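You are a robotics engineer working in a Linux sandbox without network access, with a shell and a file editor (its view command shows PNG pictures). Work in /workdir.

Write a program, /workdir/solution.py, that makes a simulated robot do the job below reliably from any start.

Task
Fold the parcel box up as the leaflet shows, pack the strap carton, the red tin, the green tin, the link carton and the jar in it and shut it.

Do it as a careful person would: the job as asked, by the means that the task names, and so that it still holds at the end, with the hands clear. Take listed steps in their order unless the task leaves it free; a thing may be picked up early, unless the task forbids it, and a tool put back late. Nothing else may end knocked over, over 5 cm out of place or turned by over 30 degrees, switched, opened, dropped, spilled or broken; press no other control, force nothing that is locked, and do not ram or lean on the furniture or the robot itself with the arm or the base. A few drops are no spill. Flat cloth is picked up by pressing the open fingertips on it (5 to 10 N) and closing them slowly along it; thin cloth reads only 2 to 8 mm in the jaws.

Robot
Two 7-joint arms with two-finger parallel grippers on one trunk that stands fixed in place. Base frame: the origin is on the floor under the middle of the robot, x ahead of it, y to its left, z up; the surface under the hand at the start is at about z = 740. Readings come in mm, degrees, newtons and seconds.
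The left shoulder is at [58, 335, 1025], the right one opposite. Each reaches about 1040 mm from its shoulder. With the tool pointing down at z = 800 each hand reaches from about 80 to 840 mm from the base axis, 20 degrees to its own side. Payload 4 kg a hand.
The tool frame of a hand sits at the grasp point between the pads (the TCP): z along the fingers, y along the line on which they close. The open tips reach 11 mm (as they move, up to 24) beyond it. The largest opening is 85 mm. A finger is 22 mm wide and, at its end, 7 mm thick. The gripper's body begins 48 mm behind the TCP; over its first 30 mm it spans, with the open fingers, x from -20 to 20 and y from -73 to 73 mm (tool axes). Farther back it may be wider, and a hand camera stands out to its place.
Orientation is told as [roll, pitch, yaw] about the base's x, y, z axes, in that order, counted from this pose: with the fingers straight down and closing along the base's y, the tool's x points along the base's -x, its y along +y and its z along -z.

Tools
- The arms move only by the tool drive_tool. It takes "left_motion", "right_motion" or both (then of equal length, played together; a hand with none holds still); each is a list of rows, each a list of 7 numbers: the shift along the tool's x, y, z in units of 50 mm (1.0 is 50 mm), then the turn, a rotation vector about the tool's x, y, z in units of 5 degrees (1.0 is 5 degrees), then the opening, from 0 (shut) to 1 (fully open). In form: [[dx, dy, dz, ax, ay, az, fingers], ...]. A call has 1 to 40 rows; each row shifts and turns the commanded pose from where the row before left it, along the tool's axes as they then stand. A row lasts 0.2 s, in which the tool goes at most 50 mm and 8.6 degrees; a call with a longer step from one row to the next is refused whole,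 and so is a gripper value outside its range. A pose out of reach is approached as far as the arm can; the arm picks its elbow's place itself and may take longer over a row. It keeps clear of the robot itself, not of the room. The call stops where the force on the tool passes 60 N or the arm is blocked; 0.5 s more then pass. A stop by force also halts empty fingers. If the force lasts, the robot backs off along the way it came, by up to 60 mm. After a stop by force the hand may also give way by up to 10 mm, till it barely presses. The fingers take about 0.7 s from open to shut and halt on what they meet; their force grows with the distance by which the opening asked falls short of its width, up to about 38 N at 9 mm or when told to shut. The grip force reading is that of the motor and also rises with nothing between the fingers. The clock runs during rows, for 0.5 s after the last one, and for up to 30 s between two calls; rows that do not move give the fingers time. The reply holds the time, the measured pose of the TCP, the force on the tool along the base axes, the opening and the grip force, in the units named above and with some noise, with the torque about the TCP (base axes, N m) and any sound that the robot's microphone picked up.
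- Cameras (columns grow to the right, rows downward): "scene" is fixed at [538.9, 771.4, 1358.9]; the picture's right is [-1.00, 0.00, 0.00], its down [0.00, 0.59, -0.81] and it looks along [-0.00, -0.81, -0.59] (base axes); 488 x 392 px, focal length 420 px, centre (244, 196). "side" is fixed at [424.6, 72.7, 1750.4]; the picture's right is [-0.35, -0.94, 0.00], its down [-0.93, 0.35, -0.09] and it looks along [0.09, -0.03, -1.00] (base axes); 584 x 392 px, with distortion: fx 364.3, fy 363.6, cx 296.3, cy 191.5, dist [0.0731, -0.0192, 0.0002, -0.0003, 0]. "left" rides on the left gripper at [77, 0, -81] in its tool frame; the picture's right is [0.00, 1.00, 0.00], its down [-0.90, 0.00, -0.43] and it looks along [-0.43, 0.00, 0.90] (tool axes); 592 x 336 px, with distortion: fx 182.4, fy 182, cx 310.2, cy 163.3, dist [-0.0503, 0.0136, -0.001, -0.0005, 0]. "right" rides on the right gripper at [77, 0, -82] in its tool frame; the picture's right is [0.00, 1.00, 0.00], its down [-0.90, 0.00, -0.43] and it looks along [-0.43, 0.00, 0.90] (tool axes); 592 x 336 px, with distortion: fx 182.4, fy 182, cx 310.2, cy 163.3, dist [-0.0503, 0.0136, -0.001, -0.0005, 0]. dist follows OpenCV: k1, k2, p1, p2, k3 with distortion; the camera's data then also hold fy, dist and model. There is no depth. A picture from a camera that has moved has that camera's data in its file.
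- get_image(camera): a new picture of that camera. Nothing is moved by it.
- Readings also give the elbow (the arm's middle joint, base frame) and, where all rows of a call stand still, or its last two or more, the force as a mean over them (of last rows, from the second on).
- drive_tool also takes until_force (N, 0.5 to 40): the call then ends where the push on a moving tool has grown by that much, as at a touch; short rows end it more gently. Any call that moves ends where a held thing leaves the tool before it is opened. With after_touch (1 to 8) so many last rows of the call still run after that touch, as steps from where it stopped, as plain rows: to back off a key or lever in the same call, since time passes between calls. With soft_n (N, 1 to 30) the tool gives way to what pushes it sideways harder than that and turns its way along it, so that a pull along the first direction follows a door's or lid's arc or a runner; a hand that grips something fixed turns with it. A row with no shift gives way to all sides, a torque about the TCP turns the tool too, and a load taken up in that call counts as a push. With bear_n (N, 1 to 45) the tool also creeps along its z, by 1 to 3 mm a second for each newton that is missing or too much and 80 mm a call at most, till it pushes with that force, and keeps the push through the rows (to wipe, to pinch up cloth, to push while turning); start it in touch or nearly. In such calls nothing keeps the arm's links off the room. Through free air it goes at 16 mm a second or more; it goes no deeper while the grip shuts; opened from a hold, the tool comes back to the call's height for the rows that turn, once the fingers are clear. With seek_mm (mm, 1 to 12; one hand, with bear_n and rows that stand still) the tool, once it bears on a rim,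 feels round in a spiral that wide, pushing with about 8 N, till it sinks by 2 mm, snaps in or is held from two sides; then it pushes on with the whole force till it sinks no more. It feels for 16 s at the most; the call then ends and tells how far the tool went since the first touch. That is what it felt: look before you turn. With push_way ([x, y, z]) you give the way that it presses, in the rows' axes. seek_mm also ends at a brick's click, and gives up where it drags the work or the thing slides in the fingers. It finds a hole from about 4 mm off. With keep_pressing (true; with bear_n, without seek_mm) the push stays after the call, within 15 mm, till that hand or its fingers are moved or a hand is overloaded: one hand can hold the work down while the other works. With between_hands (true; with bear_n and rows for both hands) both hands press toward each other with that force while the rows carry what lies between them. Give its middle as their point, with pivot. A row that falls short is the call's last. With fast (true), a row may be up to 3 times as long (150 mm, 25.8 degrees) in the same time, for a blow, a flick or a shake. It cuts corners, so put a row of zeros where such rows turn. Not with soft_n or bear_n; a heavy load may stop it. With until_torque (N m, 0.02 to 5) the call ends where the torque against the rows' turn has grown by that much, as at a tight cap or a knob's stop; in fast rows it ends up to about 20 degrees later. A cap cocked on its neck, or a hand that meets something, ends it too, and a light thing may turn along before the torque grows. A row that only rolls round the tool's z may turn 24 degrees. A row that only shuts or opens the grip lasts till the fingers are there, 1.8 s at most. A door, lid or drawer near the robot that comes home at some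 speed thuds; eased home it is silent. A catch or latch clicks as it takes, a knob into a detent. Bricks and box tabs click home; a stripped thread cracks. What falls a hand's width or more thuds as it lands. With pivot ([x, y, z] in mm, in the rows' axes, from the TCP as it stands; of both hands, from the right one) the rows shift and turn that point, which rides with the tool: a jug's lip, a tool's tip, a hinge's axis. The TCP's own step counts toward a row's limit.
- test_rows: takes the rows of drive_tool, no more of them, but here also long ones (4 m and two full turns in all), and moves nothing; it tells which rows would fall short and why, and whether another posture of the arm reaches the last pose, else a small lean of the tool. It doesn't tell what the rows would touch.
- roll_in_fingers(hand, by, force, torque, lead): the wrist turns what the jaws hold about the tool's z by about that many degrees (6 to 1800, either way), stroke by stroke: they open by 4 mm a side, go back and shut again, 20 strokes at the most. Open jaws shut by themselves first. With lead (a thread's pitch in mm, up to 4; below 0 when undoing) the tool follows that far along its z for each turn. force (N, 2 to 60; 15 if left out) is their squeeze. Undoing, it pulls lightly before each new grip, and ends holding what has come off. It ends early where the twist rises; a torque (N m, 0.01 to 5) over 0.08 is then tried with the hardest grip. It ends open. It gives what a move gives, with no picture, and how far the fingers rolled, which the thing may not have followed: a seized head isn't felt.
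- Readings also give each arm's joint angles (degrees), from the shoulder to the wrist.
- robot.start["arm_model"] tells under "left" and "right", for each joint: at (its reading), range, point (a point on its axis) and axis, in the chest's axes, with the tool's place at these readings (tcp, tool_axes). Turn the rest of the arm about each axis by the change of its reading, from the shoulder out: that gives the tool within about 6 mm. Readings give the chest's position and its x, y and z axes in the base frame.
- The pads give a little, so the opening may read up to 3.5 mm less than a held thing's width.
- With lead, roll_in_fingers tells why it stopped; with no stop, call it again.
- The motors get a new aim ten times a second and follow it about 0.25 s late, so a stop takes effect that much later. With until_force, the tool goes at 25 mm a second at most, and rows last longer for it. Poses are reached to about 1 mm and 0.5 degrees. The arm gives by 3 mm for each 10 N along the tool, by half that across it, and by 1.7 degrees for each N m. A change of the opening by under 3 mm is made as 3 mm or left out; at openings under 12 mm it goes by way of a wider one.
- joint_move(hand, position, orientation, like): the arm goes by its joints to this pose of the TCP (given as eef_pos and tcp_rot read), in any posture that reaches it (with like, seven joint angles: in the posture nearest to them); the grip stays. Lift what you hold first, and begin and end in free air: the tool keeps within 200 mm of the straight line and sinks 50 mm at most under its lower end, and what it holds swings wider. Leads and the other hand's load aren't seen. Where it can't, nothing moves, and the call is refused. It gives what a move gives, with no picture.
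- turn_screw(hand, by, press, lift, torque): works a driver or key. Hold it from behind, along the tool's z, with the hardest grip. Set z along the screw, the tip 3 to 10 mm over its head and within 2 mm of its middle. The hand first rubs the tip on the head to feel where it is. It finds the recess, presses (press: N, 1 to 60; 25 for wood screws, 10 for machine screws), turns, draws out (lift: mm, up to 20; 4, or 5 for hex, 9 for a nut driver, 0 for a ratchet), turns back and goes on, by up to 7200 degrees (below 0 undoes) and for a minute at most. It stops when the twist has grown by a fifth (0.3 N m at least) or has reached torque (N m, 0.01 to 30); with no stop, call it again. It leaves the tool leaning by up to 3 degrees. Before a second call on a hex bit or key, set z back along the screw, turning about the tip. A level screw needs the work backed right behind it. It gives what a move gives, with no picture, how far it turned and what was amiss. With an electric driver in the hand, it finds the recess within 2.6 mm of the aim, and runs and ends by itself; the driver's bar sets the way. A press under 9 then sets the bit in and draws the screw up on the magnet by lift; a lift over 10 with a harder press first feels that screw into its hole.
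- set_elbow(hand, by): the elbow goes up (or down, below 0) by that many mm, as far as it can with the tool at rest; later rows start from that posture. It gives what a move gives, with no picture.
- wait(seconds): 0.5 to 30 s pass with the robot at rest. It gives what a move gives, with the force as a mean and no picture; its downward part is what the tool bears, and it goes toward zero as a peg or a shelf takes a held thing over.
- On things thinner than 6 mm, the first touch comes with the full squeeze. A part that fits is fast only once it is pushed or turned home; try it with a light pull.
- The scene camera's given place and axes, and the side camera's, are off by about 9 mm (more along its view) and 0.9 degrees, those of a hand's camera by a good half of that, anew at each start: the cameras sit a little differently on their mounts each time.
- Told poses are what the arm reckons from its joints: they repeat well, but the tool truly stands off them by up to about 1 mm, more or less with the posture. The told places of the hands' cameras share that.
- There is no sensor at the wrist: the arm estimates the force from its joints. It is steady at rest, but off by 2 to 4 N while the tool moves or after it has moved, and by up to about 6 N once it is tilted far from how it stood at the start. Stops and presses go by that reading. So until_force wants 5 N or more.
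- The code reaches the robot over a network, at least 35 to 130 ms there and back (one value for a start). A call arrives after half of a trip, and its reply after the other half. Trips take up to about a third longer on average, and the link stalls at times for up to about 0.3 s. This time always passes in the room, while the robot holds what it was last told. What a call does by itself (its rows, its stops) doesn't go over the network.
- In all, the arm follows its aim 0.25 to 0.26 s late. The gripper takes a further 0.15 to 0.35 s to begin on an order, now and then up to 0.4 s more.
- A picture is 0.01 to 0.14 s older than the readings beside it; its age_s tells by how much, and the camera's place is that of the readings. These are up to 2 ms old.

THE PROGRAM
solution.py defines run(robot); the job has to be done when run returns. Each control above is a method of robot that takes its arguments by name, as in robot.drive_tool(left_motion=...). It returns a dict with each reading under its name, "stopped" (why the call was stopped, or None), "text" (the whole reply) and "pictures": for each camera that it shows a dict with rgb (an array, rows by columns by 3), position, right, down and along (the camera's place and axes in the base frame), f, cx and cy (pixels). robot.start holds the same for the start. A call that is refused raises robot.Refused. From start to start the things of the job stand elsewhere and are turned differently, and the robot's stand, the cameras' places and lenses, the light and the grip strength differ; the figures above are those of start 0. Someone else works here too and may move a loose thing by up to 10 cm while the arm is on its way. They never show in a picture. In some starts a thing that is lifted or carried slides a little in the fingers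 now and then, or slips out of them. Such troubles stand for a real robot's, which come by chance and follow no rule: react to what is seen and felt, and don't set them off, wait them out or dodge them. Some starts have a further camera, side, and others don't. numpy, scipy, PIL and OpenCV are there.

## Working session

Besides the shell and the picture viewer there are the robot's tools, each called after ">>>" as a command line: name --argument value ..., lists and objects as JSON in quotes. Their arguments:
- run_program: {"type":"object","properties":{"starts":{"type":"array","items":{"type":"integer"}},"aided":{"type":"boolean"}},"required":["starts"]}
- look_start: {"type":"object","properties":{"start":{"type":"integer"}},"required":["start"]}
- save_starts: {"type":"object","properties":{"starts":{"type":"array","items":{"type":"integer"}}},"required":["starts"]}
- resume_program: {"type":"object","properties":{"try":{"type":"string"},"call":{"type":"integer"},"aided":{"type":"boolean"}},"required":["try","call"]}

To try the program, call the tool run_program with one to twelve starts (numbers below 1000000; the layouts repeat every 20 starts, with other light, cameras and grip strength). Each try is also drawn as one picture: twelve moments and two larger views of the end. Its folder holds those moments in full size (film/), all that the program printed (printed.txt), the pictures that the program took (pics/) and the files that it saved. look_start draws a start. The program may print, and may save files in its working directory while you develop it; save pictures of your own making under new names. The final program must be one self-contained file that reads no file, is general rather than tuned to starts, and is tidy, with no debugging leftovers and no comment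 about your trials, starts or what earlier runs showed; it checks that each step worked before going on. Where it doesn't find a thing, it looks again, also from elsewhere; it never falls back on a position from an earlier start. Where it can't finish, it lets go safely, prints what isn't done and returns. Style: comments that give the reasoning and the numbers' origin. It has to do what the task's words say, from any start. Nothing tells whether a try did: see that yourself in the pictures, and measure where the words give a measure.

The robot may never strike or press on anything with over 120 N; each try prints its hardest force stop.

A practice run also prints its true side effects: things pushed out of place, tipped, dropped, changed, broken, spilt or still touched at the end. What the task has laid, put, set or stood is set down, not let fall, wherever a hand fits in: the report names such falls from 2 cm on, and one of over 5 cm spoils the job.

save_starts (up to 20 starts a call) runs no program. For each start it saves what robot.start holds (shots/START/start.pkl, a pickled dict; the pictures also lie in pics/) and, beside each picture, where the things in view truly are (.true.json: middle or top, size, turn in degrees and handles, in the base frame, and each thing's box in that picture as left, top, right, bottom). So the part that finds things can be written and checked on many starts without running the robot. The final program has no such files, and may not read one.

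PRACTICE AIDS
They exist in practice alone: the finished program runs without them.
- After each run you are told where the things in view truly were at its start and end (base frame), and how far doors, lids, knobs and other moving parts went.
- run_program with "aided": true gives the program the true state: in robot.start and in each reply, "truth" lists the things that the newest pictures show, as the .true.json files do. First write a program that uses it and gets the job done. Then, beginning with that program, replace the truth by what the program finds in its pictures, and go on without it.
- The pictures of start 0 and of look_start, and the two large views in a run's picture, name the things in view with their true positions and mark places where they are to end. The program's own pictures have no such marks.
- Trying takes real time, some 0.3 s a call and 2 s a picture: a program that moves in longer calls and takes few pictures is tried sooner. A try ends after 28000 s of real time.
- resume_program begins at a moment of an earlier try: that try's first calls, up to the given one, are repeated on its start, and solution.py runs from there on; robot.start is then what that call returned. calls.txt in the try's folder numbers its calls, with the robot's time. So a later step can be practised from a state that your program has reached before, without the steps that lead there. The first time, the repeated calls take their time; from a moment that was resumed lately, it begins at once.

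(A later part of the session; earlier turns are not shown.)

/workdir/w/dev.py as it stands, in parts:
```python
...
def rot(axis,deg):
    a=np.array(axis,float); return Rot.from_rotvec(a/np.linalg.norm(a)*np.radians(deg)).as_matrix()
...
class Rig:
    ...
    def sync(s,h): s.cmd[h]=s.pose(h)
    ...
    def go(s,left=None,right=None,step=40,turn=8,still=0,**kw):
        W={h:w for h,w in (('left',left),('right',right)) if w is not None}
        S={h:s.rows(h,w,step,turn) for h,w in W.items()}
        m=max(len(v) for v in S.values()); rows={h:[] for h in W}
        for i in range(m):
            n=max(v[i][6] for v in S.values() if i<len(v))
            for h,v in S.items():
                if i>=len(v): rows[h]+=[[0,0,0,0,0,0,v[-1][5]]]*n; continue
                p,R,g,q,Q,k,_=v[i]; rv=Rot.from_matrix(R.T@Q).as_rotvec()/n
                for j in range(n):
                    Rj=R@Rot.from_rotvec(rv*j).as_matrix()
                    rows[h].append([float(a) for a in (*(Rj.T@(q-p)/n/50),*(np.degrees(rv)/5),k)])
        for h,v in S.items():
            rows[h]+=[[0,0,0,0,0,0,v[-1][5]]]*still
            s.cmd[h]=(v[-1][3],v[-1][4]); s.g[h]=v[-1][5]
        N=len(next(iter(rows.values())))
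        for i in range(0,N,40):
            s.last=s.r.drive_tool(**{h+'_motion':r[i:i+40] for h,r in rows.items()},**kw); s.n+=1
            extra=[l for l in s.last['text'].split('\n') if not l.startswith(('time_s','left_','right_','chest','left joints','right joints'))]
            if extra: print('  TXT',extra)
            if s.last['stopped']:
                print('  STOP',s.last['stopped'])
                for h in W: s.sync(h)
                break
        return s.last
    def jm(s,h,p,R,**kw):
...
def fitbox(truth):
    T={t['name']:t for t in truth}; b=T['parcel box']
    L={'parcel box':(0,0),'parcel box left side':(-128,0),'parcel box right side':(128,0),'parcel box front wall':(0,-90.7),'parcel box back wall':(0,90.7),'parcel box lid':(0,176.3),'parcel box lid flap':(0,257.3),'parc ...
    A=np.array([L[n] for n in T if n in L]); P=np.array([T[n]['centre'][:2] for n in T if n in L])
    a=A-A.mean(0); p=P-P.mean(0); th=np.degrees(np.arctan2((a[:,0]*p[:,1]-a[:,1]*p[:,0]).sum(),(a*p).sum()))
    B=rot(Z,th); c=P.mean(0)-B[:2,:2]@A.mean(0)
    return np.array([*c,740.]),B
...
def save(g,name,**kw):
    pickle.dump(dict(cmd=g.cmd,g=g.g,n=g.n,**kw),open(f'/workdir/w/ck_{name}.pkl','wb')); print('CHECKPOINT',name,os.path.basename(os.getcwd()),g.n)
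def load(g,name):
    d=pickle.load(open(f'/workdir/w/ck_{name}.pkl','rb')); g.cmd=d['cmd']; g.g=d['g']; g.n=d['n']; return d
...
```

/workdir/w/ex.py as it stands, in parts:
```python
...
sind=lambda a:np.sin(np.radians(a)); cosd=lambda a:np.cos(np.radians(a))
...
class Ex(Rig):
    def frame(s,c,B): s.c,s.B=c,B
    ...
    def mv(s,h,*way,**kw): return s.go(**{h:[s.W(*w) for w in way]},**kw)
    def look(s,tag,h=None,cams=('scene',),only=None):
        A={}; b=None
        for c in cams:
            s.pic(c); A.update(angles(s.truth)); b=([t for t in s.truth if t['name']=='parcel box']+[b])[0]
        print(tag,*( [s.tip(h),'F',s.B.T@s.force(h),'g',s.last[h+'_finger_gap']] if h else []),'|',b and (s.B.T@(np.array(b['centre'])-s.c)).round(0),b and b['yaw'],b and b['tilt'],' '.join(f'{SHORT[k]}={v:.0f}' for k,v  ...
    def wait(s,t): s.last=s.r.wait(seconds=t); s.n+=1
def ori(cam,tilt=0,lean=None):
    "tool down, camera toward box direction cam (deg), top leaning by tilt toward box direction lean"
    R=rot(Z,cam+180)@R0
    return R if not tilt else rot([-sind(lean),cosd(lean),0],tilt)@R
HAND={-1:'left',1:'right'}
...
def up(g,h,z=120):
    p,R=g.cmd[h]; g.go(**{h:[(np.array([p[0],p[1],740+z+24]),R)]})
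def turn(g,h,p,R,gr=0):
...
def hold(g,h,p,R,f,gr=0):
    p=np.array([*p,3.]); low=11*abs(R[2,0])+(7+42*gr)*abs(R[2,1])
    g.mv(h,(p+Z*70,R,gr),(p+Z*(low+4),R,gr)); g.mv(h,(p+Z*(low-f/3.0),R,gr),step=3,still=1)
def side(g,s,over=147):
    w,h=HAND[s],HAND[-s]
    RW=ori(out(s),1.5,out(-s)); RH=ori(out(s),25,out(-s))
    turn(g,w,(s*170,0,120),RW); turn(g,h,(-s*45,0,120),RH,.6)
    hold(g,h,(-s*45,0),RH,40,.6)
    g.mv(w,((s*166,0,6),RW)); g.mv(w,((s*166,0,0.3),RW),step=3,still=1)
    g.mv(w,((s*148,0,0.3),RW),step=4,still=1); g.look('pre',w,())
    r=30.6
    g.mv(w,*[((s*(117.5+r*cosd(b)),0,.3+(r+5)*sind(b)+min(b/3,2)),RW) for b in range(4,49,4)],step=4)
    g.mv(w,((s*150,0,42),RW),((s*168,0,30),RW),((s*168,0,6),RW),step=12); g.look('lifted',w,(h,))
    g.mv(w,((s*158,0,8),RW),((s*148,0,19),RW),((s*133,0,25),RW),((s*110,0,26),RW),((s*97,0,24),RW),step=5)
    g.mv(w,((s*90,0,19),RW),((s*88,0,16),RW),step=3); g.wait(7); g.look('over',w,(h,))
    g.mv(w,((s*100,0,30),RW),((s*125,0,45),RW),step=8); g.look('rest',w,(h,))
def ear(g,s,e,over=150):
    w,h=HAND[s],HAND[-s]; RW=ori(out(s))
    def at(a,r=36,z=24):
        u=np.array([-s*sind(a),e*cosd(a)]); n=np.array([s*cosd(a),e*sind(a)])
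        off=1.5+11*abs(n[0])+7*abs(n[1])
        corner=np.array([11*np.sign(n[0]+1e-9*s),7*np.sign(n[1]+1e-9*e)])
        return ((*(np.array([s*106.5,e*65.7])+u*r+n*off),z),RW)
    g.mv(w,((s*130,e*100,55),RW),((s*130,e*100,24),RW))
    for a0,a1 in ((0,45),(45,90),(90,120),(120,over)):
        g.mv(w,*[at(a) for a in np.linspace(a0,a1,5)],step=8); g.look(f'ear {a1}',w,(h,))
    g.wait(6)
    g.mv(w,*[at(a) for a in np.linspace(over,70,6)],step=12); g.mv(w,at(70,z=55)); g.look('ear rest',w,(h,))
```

```bash
cd /workdir; python3 - <<'E'
s=open('w/dev.py').read()
s=s.replace("""                print('  STOP',s.last['stopped'])
                for h in W: s.sync(h)
""","""                for h in W: s.sync(h)
                if 'left the tool' in s.last['stopped']: return s.go(**{h:[(v[-1][3],v[-1][4],v[-1][5])] for h,v in S.items()},step=step,turn=turn,still=still,**kw)
""")
open('w/dev.py','w').write(s)
s=open('w/ex.py').read()
s=s.replace("""g.mv(w,((s*166,0,0.3),RW),step=3,still=1)
    g.mv(w,((s*148,0,0.3),RW),step=4,still=1); g.look('pre',w,())""","""g.mv(w,((s*164,0,-2.5),RW),step=3,still=1); g.look('down',w,())
    g.mv(w,((s*148,0,-2.5),RW),step=4,still=1); g.look('pre',w,())""")
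s=s[:s.index('def ear(')]+'''
def ear(g,s,e,over=145):
    w,h=HAND[s],HAND[-s]
    flip=180 if e*g.B[0,1]<0 else 0
    def at(a,r=36,z=8):
        u=np.array([-s*sind(a),e*cosd(a)]); n=np.array([s*cosd(a),e*sind(a)])
        return ((*(np.array([s*106.5,e*65.7])+u*r+n*12.5),z),ori(np.degrees(np.arctan2(n[1],n[0]))+flip))
    p,R=at(0); turn(g,w,(s*135,e*102,70),R)
    g.mv(w,((s*135,e*102,8),R))
    for a0,a1 in ((0,45),(45,90),(90,120),(120,over)):
        g.mv(w,*[at(a) for a in np.linspace(a0,a1,5)],step=8); g.look(f'ear {a1}',w,(h,))
    g.wait(6)
    g.mv(w,*[at(a) for a in np.linspace(over,70,6)],step=12); g.mv(w,at(70,z=65)); g.look('ear rest',w,(h,))
'''
open('w/ex.py','w').write(s)
E
cat > solution.py <<'E'
import sys; sys.path.insert(0,'/workdir/w')
from ex import *
def run(robot):
    g=Ex(robot); g.frame(*fitbox(robot.start['truth']))
    side(g,-1); up(g,'left'); up(g,'right')
    side(g,1); save(g,'sides',c=g.c,B=g.B)
    ear(g,1,-1); ear(g,1,1); up(g,'left'); up(g,'right')
    RH=ori(180,25,0); turn(g,'left',(-170,0,120),ori(180)); turn(g,'right',(45,0,120),RH,.6); hold(g,'right',(45,0),RH,30,.6)
    ear(g,-1,1); ear(g,-1,-1);  up(g,'left'); up(g,'right'); save(g,'ears',c=g.c,B=g.B)
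    g.look('end',cams=('scene','side'))
E
```

```text
(no output)
```

>>> run_program --starts '[17]' --aided true

```text
start 17: the program ran to its end; ended at 198 s after 103 calls; force stops 0; side effects: none; picture: runs/014_start17/film.png
truly, at the start (base frame, mm): parcel box middle [428.0, 11.0, 741.0], turned -94.0 degrees; strap carton middle [389.0, 269.0, 749.0], turned -45.0 degrees; parcel box inside top [430.0, 10.0, 743.0], turned -94.0 degrees; red tin middle [250.0, 263.0, 752.0], turned -135.0 degrees; green tin middle [291.0, -189.0, 752.0], turned 27.0 degrees; link carton middle [473.0, -269.0, 749.0], turned -45.0 degrees; jar middle [443.0, -204.0, 754.0], turned -139.0 degrees; parcel box right back ear middle [510.0, -123.0, 741.0], turned to 0.0 degrees (shut 90.0, open 0.0); parcel box left back ear middle [526.0, 132.0, 741.0], turned to 0.0 degrees (shut 90.0, open 0.0); parcel box right side middle [420.0, -117.0, 741.0], turned to 0.0 degrees (shut 90.0, open 0.0); parcel box left side middle [436.0, 138.0, 741.0], turned to 0.0 degrees (shut 90.0, open 0.0); parcel box right lid wing middle [599.0, -119.0, 741.0], turned to 0.0 degrees (shut 90.0, open 0.0); parcel box left lid wing middle [614.0, 117.0, 741.0], turned to 0.0 degrees (shut 90.0, open 0.0); parcel box right front ear middle [327.0, -111.0, 741.0], turned to -0.0 degrees (shut 90.0, open 0.0); parcel box left front ear middle [344.0, 144.0, 741.0], turned to -0.0 degrees (shut 90.0, open 0.0); parcel box back wall middle [519.0, 5.0, 741.0], turned to -0.0 degrees (shut 90.0, open 0.0)
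truly, at the end (base frame, mm): parcel box middle [430.0, 10.0, 741.0], turned -94.0 degrees; strap carton middle [389.0, 269.0, 749.0], turned -45.0 degrees; parcel box inside top [431.0, 10.0, 743.0], turned -94.0 degrees; red tin middle [250.0, 263.0, 752.0], turned -135.0 degrees; green tin middle [291.0, -189.0, 752.0], turned 27.0 degrees; jar middle [443.0, -204.0, 754.0], turned -139.0 degrees; parcel box left front ear middle [366.0, 99.0, 768.0], turned to 82.8 degrees (shut 90.0, open 0.0); parcel box right side middle [423.0, -99.0, 763.0], turned to 81.1 degrees (shut 90.0, open 0.0); parcel box right front ear middle [356.0, -68.0, 767.0], turned to 83.6 degrees (shut 90.0, open 0.0); parcel box right back ear middle [492.0, -80.0, 766.0], turned to 85.5 degrees (shut 90.0, open 0.0); parcel box left side middle [437.0, 121.0, 763.0], turned to 77.6 degrees (shut 90.0, open 0.0); parcel box front wall middle [339.0, 16.0, 742.0], turned to 0.0 degrees (shut 90.0, open 0.0); parcel box wall top middle [314.0, 18.0, 742.0], turned to -0.0 degrees (shut 90.0, open 0.0); parcel box inner wall middle [290.0, 19.0, 742.0], turned to -0.0 degrees (shut 90.0, open 0.0); parcel box back wall middle [520.0, 4.0, 742.0], turned to 0.1 degrees (shut 90.0, open 0.0); parcel box left back ear middle [502.0, 93.0, 768.0], turned to 86.3 degrees (shut 90.0, open 0.0)
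truly, parts that move: parcel box right back ear turns from 90 (shut) to 0 (open) degrees: 0 at the start, -26.9 to 145.6 on the way, 85.5 at the end; parcel box left back ear turns from 90 (shut) to 0 (open) degrees: 0 at the start, -22.7 to 147.1 on the way, 86.3 at the end; parcel box right side turns from 90 (shut) to 0 (open) degrees: 0 at the start, 0 to 145.7 on the way, 81.1 at the end; parcel box left side turns from 90 (shut) to 0 (open) degrees: 0 at the start, 0 to 144.2 on the way, 77.6 at the end; parcel box right lid wing turns from 90 (shut) to 0 (open) degrees: 0 at the start, 0 to 0 on the way, -0 at the end; parcel box left lid wing turns from 90 (shut) to 0 (open) degrees: 0 at the start, 0 to 0 on the way, 0 at the end; parcel box right front ear turns from 90 (shut) to 0 (open) degrees: -0 at the start, -26.9 to 142.7 on the way, 83.6 at the end; parcel box left front ear turns from 90 (shut) to 0 (open) degrees: -0 at the start, -22.8 to 141.2 on the way, 82.8 at the end
 1.  1.] -94.0 0 Rs=86 Ls=85 Rb=-12 Rf=-12 Lb=-9 Lf=-9
CHECKPOINT sides 014_start17 35
ear 45 [  91.2 -100.4    8. ] F [ 2.2 -1.9  0.5] g 0.0 | [-1.  1.  1.] -94.0 0 Rf=44 Ls=85 Rs=90 Lb=-9 Lf=-9
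ear 90 [ 71.4 -78.9   8. ] F [ 0.2 -2.7  1.1] g 0.0 | [-1.  1.  1.] -94.0 0 Rf=88 Ls=85 Rs=88 Lb=-9 Lf=-9
ear 120 [ 69.6 -59.7   7.8] F [ 0.5 -1.6  0.4] g 0.0 | [0. 1. 1.] -94.0 0 Rf=117 Ls=85 Rs=85 Lb=-9 Lf=-9
ear 145 [ 76.2 -44.3   7.8] F [ 1.1 -1.5  1.8] g 0.0 | [0. 1. 1.] -94.0 0 Rf=143 Ls=85 Rs=81 Lb=-9 Lf=-9
ear rest [ 78.2 -90.4  64.8] F [ 0.7 -1.5  1.9] g 0.0 | [0. 1. 1.] -94.0 0 Ls=85 Rf=84 Lb=-9 Lf=-9 Rs=80
ear 45 [91.  99.6  8.5] F [ 3.1 -0.1  0.5] g 0.0 | [0. 1. 1.] -94.0 0 Rb=47 Ls=85 Rs=90 Lb=-9 Lf=-9
ear 90 [71.5 78.6  8.8] F [ 3.   1.4 -0.1] g 0.0 | [0. 1. 1.] -94.0 0 Rb=91 Ls=85 Rs=87 Lb=-9 Lf=-9
ear 120 [70.1 58.3  8.8] F [1.8 1.4 0.5] g 0.0 | [0. 1. 1.] -94.0 0 Rb=121 Ls=85 Rs=84 Lb=-9 Lf=-9 Rf=84
ear 145 [76.4 43.   8.5] F [ 1. -1.  0.] g 0.0 | [0. 1. 1.] -94.0 0 Rb=145 Ls=85 Rs=81 Lb=-9 Lf=-9 Rf=84
ear rest [77.6 89.5 65.7] F [-0.8 -2.2 -0.2] g 0.0 | [0. 2. 1.] -94.0 0 Ls=85 Rb=86 Lb=-9 Lf=-9 Rs=81
  TXT ['stopped in row 3 (left hand): the held thing left the tool; the commanded pose is now the measured one']
ear 45 [-90.4  99.4   8.1] F [-1.  -2.7  0. ] g 0.0 | [0. 1. 1.] -94.0 0 Lb=46 Rs=81 Rf=84 Rb=86 Ls=90
ear 90 [-71.3  77.9   8. ] F [0.5 0.  0.8] g 0.0 | [0. 1. 1.] -94.0 0 Lb=93 Rs=81 Rf=84 Rb=86 Ls=86
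ear 120 [-69.6  57.3   7.6] F [0.3 0.1 1.2] g 0.0 | [0. 1. 1.] -94.0 0 Lb=124 Rs=81 Ls=84 Rf=84 Rb=86
ear 145 [-76.1  42.5   7.7] F [ 2.5 -1.   1. ] g 0.0 | [0. 1. 1.] -94.0 0 Lb=147 Ls=78 Rs=81 Rf=84 Rb=86 Lf=-9
ear rest [-77.4  88.6  65. ] F [-0.2 -1.8  0.5] g 0.0 | [0. 1. 1.] -94.0 0 Rs=81 Lb=86 Rf=84 Rb=86 Ls=77
ear 45 [ -90.8 -101.2    8. ] F [-1.2 -0.6  0.9] g 0.0 | [0. 1. 1.] -94.0 0 Lf=42 Rs=81 Rf=84 Rb=86 Ls=90
ear 90 [-71.4 -79.5   8.3] F [-0.2 -1.6  1. ] g 0.0 | [0. 2. 1.] -94.0 0 Lf=86 Rs=81 Rf=84 Rb=86 Ls=88
ear 120 [-69.4 -60.5   8.3] F [ 1.9 -0.9  0.7] g 0.0 | [0. 2. 1.] -94.0 0 Lf=116 Rs=81 Ls=85 Rf=84 Rb=86
ear 145 [-75.7 -45.4   8.2] F [ 1.  -2.2 -1.5] g 0.0 | [0. 2. 1.] -94.0 0 Lf=141 Rs=81 Ls=78 Rf=84 Rb=86 Lb=86
ear rest [-77.4 -91.5  65.7] F [-1.1 -1.4 -0.7] g 0.0 | [0. 2. 1.] -94.0 0 Rs=81 Lf=83 Rf=84 Rb=86 Ls=78
  TXT ['stopped in row 3 (right hand): the held thing left the tool; the commanded pose is now the measured one']
CHECKPOINT ears 014_start17 101
end | [0. 2. 1.] -94.0 0 Lf=83 Rs=81 Rf=84 Rb=86 Ls=78 Lb=86
```

```bash
cd /workdir; cat >> w/ex.py <<'E'
def front1(g):
    w,h='right','left'; RW=ori(0,1.5,90); RH=ori(-30,30,150)
    turn(g,h,(-15,45,130),RH,0); hold(g,h,(-15,45),RH,35,0)
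    turn(g,w,(0,-175,120),RW)
    o=('F','T','I','Ls','Rs','Lf','Rf')
    g.mv(w,((0,-172,6),RW)); g.mv(w,((0,-170,-2.5),RW),step=3,still=1)
    g.mv(w,((0,-159.5,-2.5),RW),step=4,still=1); g.look('pre',w,(h,),o)
    r=83.5; a0=0
    for a in (5,10,16,24,32):
        g.mv(w,*[((0,-76-r*cosd(b),.3+(r+3)*sind(b)),RW) for b in np.linspace(a0,a,3)[1:]],step=4); g.look(a,w,(h,),o); a0=a
    for y,z in ((-135,52),(-120,58),(-100,62),(-85,62),(-70,62),(-55,58)):
        g.mv(w,((0,y,z),RW),step=6); g.look(y,w,(h,),o)
E
cat > solution.py <<'E'
import sys; sys.path.insert(0,'/workdir/w')
from ex import *
def run(robot):
    g=Ex(robot); d=load(g,'ears'); g.frame(d['c']+[2,0,0],d['B'])
    front1(g); g.look('end',cams=('scene','side'))
E
```

```text
(no output)
```

>>> resume_program --try "runs/014_start17" --call 101 --aided true

```text
start 17: the program ran to its end; ended at 230 s after 32 calls; force stops 0; side effects: post is still touched; picture: runs/015_start17/film.png
truly, at the start (base frame, mm): parcel box middle [428.0, 11.0, 741.0], turned -94.0 degrees; strap carton middle [389.0, 269.0, 749.0], turned -45.0 degrees; parcel box inside top [430.0, 10.0, 743.0], turned -94.0 degrees; red tin middle [250.0, 263.0, 752.0], turned -135.0 degrees; green tin middle [291.0, -189.0, 752.0], turned 27.0 degrees; link carton middle [473.0, -269.0, 749.0], turned -45.0 degrees; jar middle [443.0, -204.0, 754.0], turned -139.0 degrees; parcel box right back ear middle [510.0, -123.0, 741.0], turned to 0.0 degrees (shut 90.0, open 0.0); parcel box left back ear middle [526.0, 132.0, 741.0], turned to 0.0 degrees (shut 90.0, open 0.0); parcel box right side middle [420.0, -117.0, 741.0], turned to 0.0 degrees (shut 90.0, open 0.0); parcel box left side middle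 [436.0, 138.0, 741.0], turned to 0.0 degrees (shut 90.0, open 0.0); parcel box right lid wing middle [599.0, -119.0, 741.0], turned to 0.0 degrees (shut 90.0, open 0.0); parcel box left lid wing middle [614.0, 117.0, 741.0], turned to 0.0 degrees (shut 90.0, open 0.0); parcel box right front ear middle [327.0, -111.0, 741.0], turned to -0.0 degrees (shut 90.0, open 0.0); parcel box left front ear middle [344.0, 144.0, 741.0], turned to -0.0 degrees (shut 90.0, open 0.0); parcel box back wall middle [519.0, 5.0, 741.0], turned to -0.0 degrees (shut 90.0, open 0.0)
truly, at the end (base frame, mm): parcel box middle [432.0, 9.0, 741.0], turned -93.0 degrees; strap carton middle [389.0, 269.0, 749.0], turned -45.0 degrees; parcel box inside top [434.0, 8.0, 743.0], turned -93.0 degrees; red tin middle [250.0, 263.0, 752.0], turned -135.0 degrees; green tin middle [291.0, -189.0, 752.0], turned 27.0 degrees; link carton middle [473.0, -269.0, 749.0], turned -45.0 degrees; jar middle [443.0, -204.0, 754.0], turned -139.0 degrees; parcel box back wall middle [523.0, 3.0, 741.0], turned to 0.1 degrees (shut 90.0, open 0.0); parcel box left back ear middle [504.0, 92.0, 768.0], turned to 86.2 degrees (shut 90.0, open 0.0); parcel box front wall middle [341.0, 14.0, 742.0], turned to 0.3 degrees (shut 90.0, open 0.0); parcel box left side middle [439.0, 120.0, 763.0], turned to 77.6 degrees (shut 90.0, open 0.0); parcel box left front ear middle [368.0, 97.0, 768.0], turned to 82.7 degrees (shut 90.0, open 0.0); parcel box wall top middle [317.0, 15.0, 742.0], turned to 0.1 degrees (shut 90.0, open 0.0); parcel box right front ear middle [359.0, -70.0, 767.0], turned to 83.6 degrees (shut 90.0, open 0.0); parcel box right back ear middle [495.0, -81.0, 766.0], turned to 85.5 degrees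 (shut 90.0, open 0.0); parcel box inner wall middle [292.0, 17.0, 742.0], turned to 0.2 degrees (shut 90.0, open 0.0)
truly, parts that move: parcel box right back ear turns from 90 (shut) to 0 (open) degrees: 0 at the start, -26.9 to 145.6 on the way, 85.5 at the end; parcel box left back ear turns from 90 (shut) to 0 (open) degrees: 0 at the start, -22.7 to 147.1 on the way, 86.2 at the end; parcel box right side turns from 90 (shut) to 0 (open) degrees: 0 at the start, 0 to 145.7 on the way, 81.1 at the end; parcel box left side turns from 90 (shut) to 0 (open) degrees: 0 at the start, 0 to 144.2 on the way, 77.6 at the end; parcel box right lid wing turns from 90 (shut) to 0 (open) degrees: 0 at the start, 0 to 0 on the way, -0 at the end; parcel box left lid wing turns from 90 (shut) to 0 (open) degrees: 0 at the start, 0 to 0 on the way, 0 at the end; parcel box right front ear turns from 90 (shut) to 0 (open) degrees: -0 at the start, -26.9 to 142.7 on the way, 83.6 at the end; parcel box left front ear turns from 90 (shut) to 0 (open) degrees: -0 at the start, -22.8 to 141.2 on the way, 82.7 at the end
pre [  -0.7 -165.4   -0.3] F [ 1.6 -7.6  7.9] g 0.0 | [ 1. -0.  1.] -94.0 0 Ls=78 Lf=83 Rf=84
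5 [   0.6 -163.4    7.2] F [ 1.3 -5.8  1.2] g 0.0 | [1. 2. 1.] -93.0 0 I=1 T=2 F=3 Ls=78 Lf=83 Rf=84
10 [   0.8 -162.2   14.1] F [ 0.7 -6.7  0.3] g 0.0 | [1. 2. 1.] -93.0 0 I=3 T=4 F=6 Ls=78 Lf=83 Rf=84
16 [   1.2 -159.8   23.2] F [ 2.3 -6.7 -1.3] g 0.0 | [1. 2. 1.] -93.0 0 I=5 T=6 F=10 Ls=78 Lf=83 Rf=84
24 [   0.2 -152.5   35.1] F [-0.2 -2.  -1.7] g 0.0 | [1. 2. 1.] -93.0 0 Ls=78 Lf=83 Rf=84
32 [   0.7 -146.9   45.9] F [ 1.5 -3.  -0.3] g 0.0 | [1. 2. 1.] -93.0 0 Ls=78 Lf=83 Rf=84
-135 [   0.6 -135.3   51.8] F [ 0.6 -2.5 -0.4] g 0.0 | [1. 2. 1.] -93.0 0 Ls=78 Lf=83 Rf=84
-120 [  -0.1 -120.4   58.6] F [ 1.1 -1.5 -1. ] g 0.0 | [1. 2. 1.] -93.0 0 Ls=78 Lf=83 Rf=84
-100 [   0.4 -100.    61.9] F [-0.1 -2.  -1.2] g 0.0 | [1. 2. 1.] -93.0 0 Ls=78 Lf=83 Rf=84
-85 [ -0.  -85.1  62.2] F [-0.6 -3.6 -0.7] g 0.0 | [1. 2. 1.] -93.0 0 Ls=78 Lf=83 Rf=84
-70 [  0.2 -70.1  61.6] F [ 0.3 -3.3  0.1] g 0.0 | [1. 2. 1.] -93.0 0 Ls=78 Lf=83 Rf=84
-55 [ -0.6 -55.2  57.8] F [-0.6 -2.8  0. ] g 0.0 | [1. 2. 1.] -93.0 0 Ls=78 Lf=83 Rf=84
end | [1. 2. 1.] -93.0 0 Lb=86 Ls=78 Lf=83 Rf=84 Rb=86
```

```bash
cd /workdir; cat >> w/ex.py <<'E'
def hold(g,h,p,R,f,gr=0,bias=(0,0)):
    p=np.array([*p,3.]); low=11*abs(R[2,0])+(7+42*gr)*abs(R[2,1])
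    g.mv(h,(p+Z*70,R,gr),(p+Z*(low+4),R,gr)); g.mv(h,(p+Z*(low-f/3.0*.7),R,gr),(p+Z*(low-f/3.0)+[*bias,0],R,gr),step=3,still=1)
def gait(edge,d,Rb,hh,ww,pre,lift=9,drop=5,sg=1):
    "waypoints that bring the pad's face under an edge"
    d=np.array([*d,0.]); e=sg*np.cross(Z,d); edge=np.array([*edge,0.])
    psi=np.degrees(3.5/(2*ww)); rho=np.degrees(np.arcsin(drop/(2*ww)))
    def at(corner,P,yaw,roll):
        M=rot(Z,-sg*yaw)@rot(d,sg*roll); return (P-M@(d*hh+e*ww*corner),M@Rb)
    A=edge+e*ww; Bc=edge-e*ww
    return [at(1,A-d*5+Z*6,psi,0),at(1,A-d*4-Z*2.5,psi,0),at(1,A+d*pre-Z*2.5,psi,0),at(1,A+d*pre+Z*lift,psi,0),at(1,A+d*pre+Z*lift,psi,rho),at(1,A+d*pre+Z*lift,0,rho),
            at(-1,Bc+d*pre+Z*(lift-drop),-psi*.7,rho),at(-1,Bc+d*pre+Z*(lift-drop),-psi*.7,0),at(-1,Bc+d*pre+Z*(lift-drop),0,0)]
def front1(g):
    w,h='right','left'; RW=ori(0,1.5,90); RH=ori(-30,30,150)
    turn(g,h,(-15,45,130),RH,0); hold(g,h,(-15,45),RH,40,0,(0,-3))
    turn(g,w,(0,-175,120),RW)
    o=('F','T','I','Ls','Rs','Lf','Rf')
    for i,p in enumerate(gait((0,-159.7),(0,1),RW,7,11,7,lift=11)):
        g.mv(w,p,step=4 if i else 40,turn=4,still=1)
        if i>1: g.look(f'gait{i}',w,(h,),o)
    r=83.5; a0=7
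    for a in (12,18,24,32,40):
        g.mv(w,*[((0,-76-r*cosd(b),-4.5+(r+3)*sind(b)),RW) for b in np.linspace(a0,a,3)[1:]],step=4); g.look(a,w,(h,),o); a0=a
    for y,z in ((-120,58),(-100,62),(-85,62),(-70,62),(-55,58)):
        g.mv(w,((0,y,z),RW),step=6); g.look(y,w,(h,),o)
E
sed -i 's/print(tag,\*( \[s.tip(h)/print(tag,s.n,*( [s.tip(h)/' w/ex.py
```

```text
(no output)
```

>>> resume_program --try "runs/014_start17" --call 101 --aided true

```text
start 17: the program ran to its end; ended at 239 s after 42 calls; force stops 0; side effects: post is still touched; picture: runs/016_start17/film.png
truly, at the start (base frame, mm): parcel box middle [428.0, 11.0, 741.0], turned -94.0 degrees; strap carton middle [389.0, 269.0, 749.0], turned -45.0 degrees; parcel box inside top [430.0, 10.0, 743.0], turned -94.0 degrees; red tin middle [250.0, 263.0, 752.0], turned -135.0 degrees; green tin middle [291.0, -189.0, 752.0], turned 27.0 degrees; link carton middle [473.0, -269.0, 749.0], turned -45.0 degrees; jar middle [443.0, -204.0, 754.0], turned -139.0 degrees; parcel box right back ear middle [510.0, -123.0, 741.0], turned to 0.0 degrees (shut 90.0, open 0.0); parcel box left back ear middle [526.0, 132.0, 741.0], turned to 0.0 degrees (shut 90.0, open 0.0); parcel box right side middle [420.0, -117.0, 741.0], turned to 0.0 degrees (shut 90.0, open 0.0); parcel box left side middle [436.0, 138.0, 741.0], turned to 0.0 degrees (shut 90.0, open 0.0); parcel box right lid wing middle [599.0, -119.0, 741.0], turned to 0.0 degrees (shut 90.0, open 0.0); parcel box left lid wing middle [614.0, 117.0, 741.0], turned to 0.0 degrees (shut 90.0, open 0.0); parcel box right front ear middle [327.0, -111.0, 741.0], turned to -0.0 degrees (shut 90.0, open 0.0); parcel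 box left front ear middle [344.0, 144.0, 741.0], turned to -0.0 degrees (shut 90.0, open 0.0); parcel box back wall middle [519.0, 5.0, 741.0], turned to -0.0 degrees (shut 90.0, open 0.0)
truly, at the end (base frame, mm): parcel box middle [430.0, 9.0, 741.0], turned -94.0 degrees; strap carton middle [389.0, 269.0, 749.0], turned -45.0 degrees; parcel box inside top [432.0, 9.0, 743.0], turned -94.0 degrees; red tin middle [250.0, 263.0, 752.0], turned -135.0 degrees; green tin middle [291.0, -189.0, 752.0], turned 27.0 degrees; link carton middle [473.0, -269.0, 749.0], turned -45.0 degrees; jar middle [443.0, -204.0, 754.0], turned -139.0 degrees; parcel box back wall middle [521.0, 4.0, 741.0], turned to 0.2 degrees (shut 90.0, open 0.0); parcel box left back ear middle [503.0, 92.0, 768.0], turned to 86.2 degrees (shut 90.0, open 0.0); parcel box front wall middle [339.0, 15.0, 742.0], turned to 0.7 degrees (shut 90.0, open 0.0); parcel box left side middle [437.0, 120.0, 763.0], turned to 77.6 degrees (shut 90.0, open 0.0); parcel box left front ear middle [366.0, 98.0, 768.0], turned to 82.7 degrees (shut 90.0, open 0.0); parcel box wall top middle [315.0, 17.0, 742.0], turned to 1.1 degrees (shut 90.0, open 0.0); parcel box right front ear middle [356.0, -69.0, 767.0], turned to 83.6 degrees (shut 90.0, open 0.0); parcel box right back ear middle [492.0, -81.0, 766.0], turned to 85.5 degrees (shut 90.0, open 0.0); parcel box inner wall middle [290.0, 18.0, 743.0], turned to 1.2 degrees (shut 90.0, open 0.0)
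truly, parts that move: parcel box right back ear turns from 90 (shut) to 0 (open) degrees: 0 at the start, 0 to 85.5 on the way, 85.5 at the end; parcel box left back ear turns from 90 (shut) to 0 (open) degrees: 0 at the start, 0 to 86.3 on the way, 86.2 at the end; parcel box right side turns from 90 (shut) to 0 (open) degrees: 0 at the start, 0 to 81.1 on the way, 81.1 at the end; parcel box left side turns from 90 (shut) to 0 (open) degrees: 0 at the start, 0 to 77.6 on the way, 77.6 at the end; parcel box right lid wing turns from 90 (shut) to 0 (open) degrees: 0 at the start, 0 to 0 on the way, 0 at the end; parcel box left lid wing turns from 90 (shut) to 0 (open) degrees: 0 at the start, 0 to 0 on the way, 0 at the end; parcel box right front ear turns from 90 (shut) to 0 (open) degrees: -0 at the start, -0 to 83.6 on the way, 83.6 at the end; parcel box left front ear turns from 90 (shut) to 0 (open) degrees: -0 at the start, -0 to 82.8 on the way, 82.7 at the end
gait2 109 [  -2.  -167.1   -0.3] F [ 1.5 -7.3  8.2] g 0.0 | [ 1. -0.  1.] -94.0 0 Ls=78 Lf=83 Rf=84
gait3 111 [  -1.7 -165.6   10.6] F [-0.2 -5.   2.6] g 0.0 | [ 1. -0.  1.] -94.0 0 I=2 T=3 F=4 Ls=78 Lf=83 Rf=84
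gait4 113 [  -2.2 -161.1    8.9] F [ 1.6 -1.2  0.9] g 0.0 | [ 1. -0.  1.] -94.0 0 I=1 T=1 Ls=78 Rf=84 Lf=83
gait5 115 [   0.1 -159.8    8.3] F [ 0.6  0.  -0.3] g 0.0 | [ 1. -0.  1.] -94.0 0 I=1 T=1 Ls=78 Rf=84 Lf=83
gait6 117 [   1.2 -161.3    8.9] F [ 0.  -1.8  0.9] g 0.0 | [ 1. -0.  1.] -94.0 0 I=1 T=1 Ls=78 Rf=84 Lf=83
gait7 119 [   0.4 -161.1    6.1] F [ 0.2 -1.1  0.7] g 0.0 | [2. 0. 1.] -94.0 0 I=1 T=1 Ls=78 Lf=83 Rf=84
gait8 121 [   0.1 -160.8    5.6] F [ 0.6 -1.4  0.5] g 0.0 | [2. 0. 1.] -94.0 0 I=1 T=1 Ls=78 Lf=83 Rf=84
12 123 [  -0.2 -158.3   14.1] F [ 0.5 -2.1 -1.5] g 0.0 | [2. 0. 1.] -94.0 0 I=1 T=1 Ls=78 Lf=83 Rf=84
18 125 [  -0.4 -156.    22.4] F [-0.3 -3.4 -1.5] g 0.0 | [2. 0. 1.] -94.0 0 I=1 T=1 Ls=78 Lf=83 Rf=84
24 127 [  -0.3 -152.3   31.6] F [-0.  -3.  -0.7] g 0.0 | [2. 0. 1.] -94.0 0 I=1 T=1 Ls=78 Lf=83 Rf=84
32 129 [  -0.5 -147.1   42. ] F [-0.  -0.9 -0.7] g 0.0 | [2. 0. 1.] -94.0 0 I=1 T=1 Ls=78 Lf=83 Rf=84
40 131 [  -0.1 -139.7   51. ] F [ 0.5 -2.8 -0.2] g 0.0 | [2. 0. 1.] -94.0 0 I=1 T=1 Ls=78 Lf=83 Rf=84
-120 133 [   0.2 -120.4   58.1] F [-0.8 -0.7  0.8] g 0.0 | [2. 0. 1.] -94.0 0 T=1 I=1 Ls=78 Lf=83 Rf=84
-100 135 [  -0.5 -100.4   62.3] F [ 0.2 -1.4  0.1] g 0.0 | [2. 0. 1.] -94.0 0 T=1 I=1 Ls=78 Lf=83 Rf=84
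-85 137 [ -0.1 -84.9  62.7] F [ 2.1 -1.5  1.5] g 0.0 | [2. 0. 1.] -94.0 0 T=1 Ls=78 I=1 Lf=83 Rf=84
-70 139 [ -0.2 -70.4  62.2] F [-0.6 -1.2  0. ] g 0.0 | [2. 0. 1.] -94.0 0 T=1 Ls=78 Lf=83 Rf=84 I=1
-55 141 [ -0.2 -55.2  58.2] F [-0.2 -2.1 -0.5] g 0.0 | [2. 0. 1.] -94.0 0 Ls=78 Lf=83 T=1 Rf=84 I=1
end 143 | [2. 0. 1.] -94.0 0 Lb=86 Ls=78 Lf=83 T=1 Rf=84 Rb=86 I=1
```

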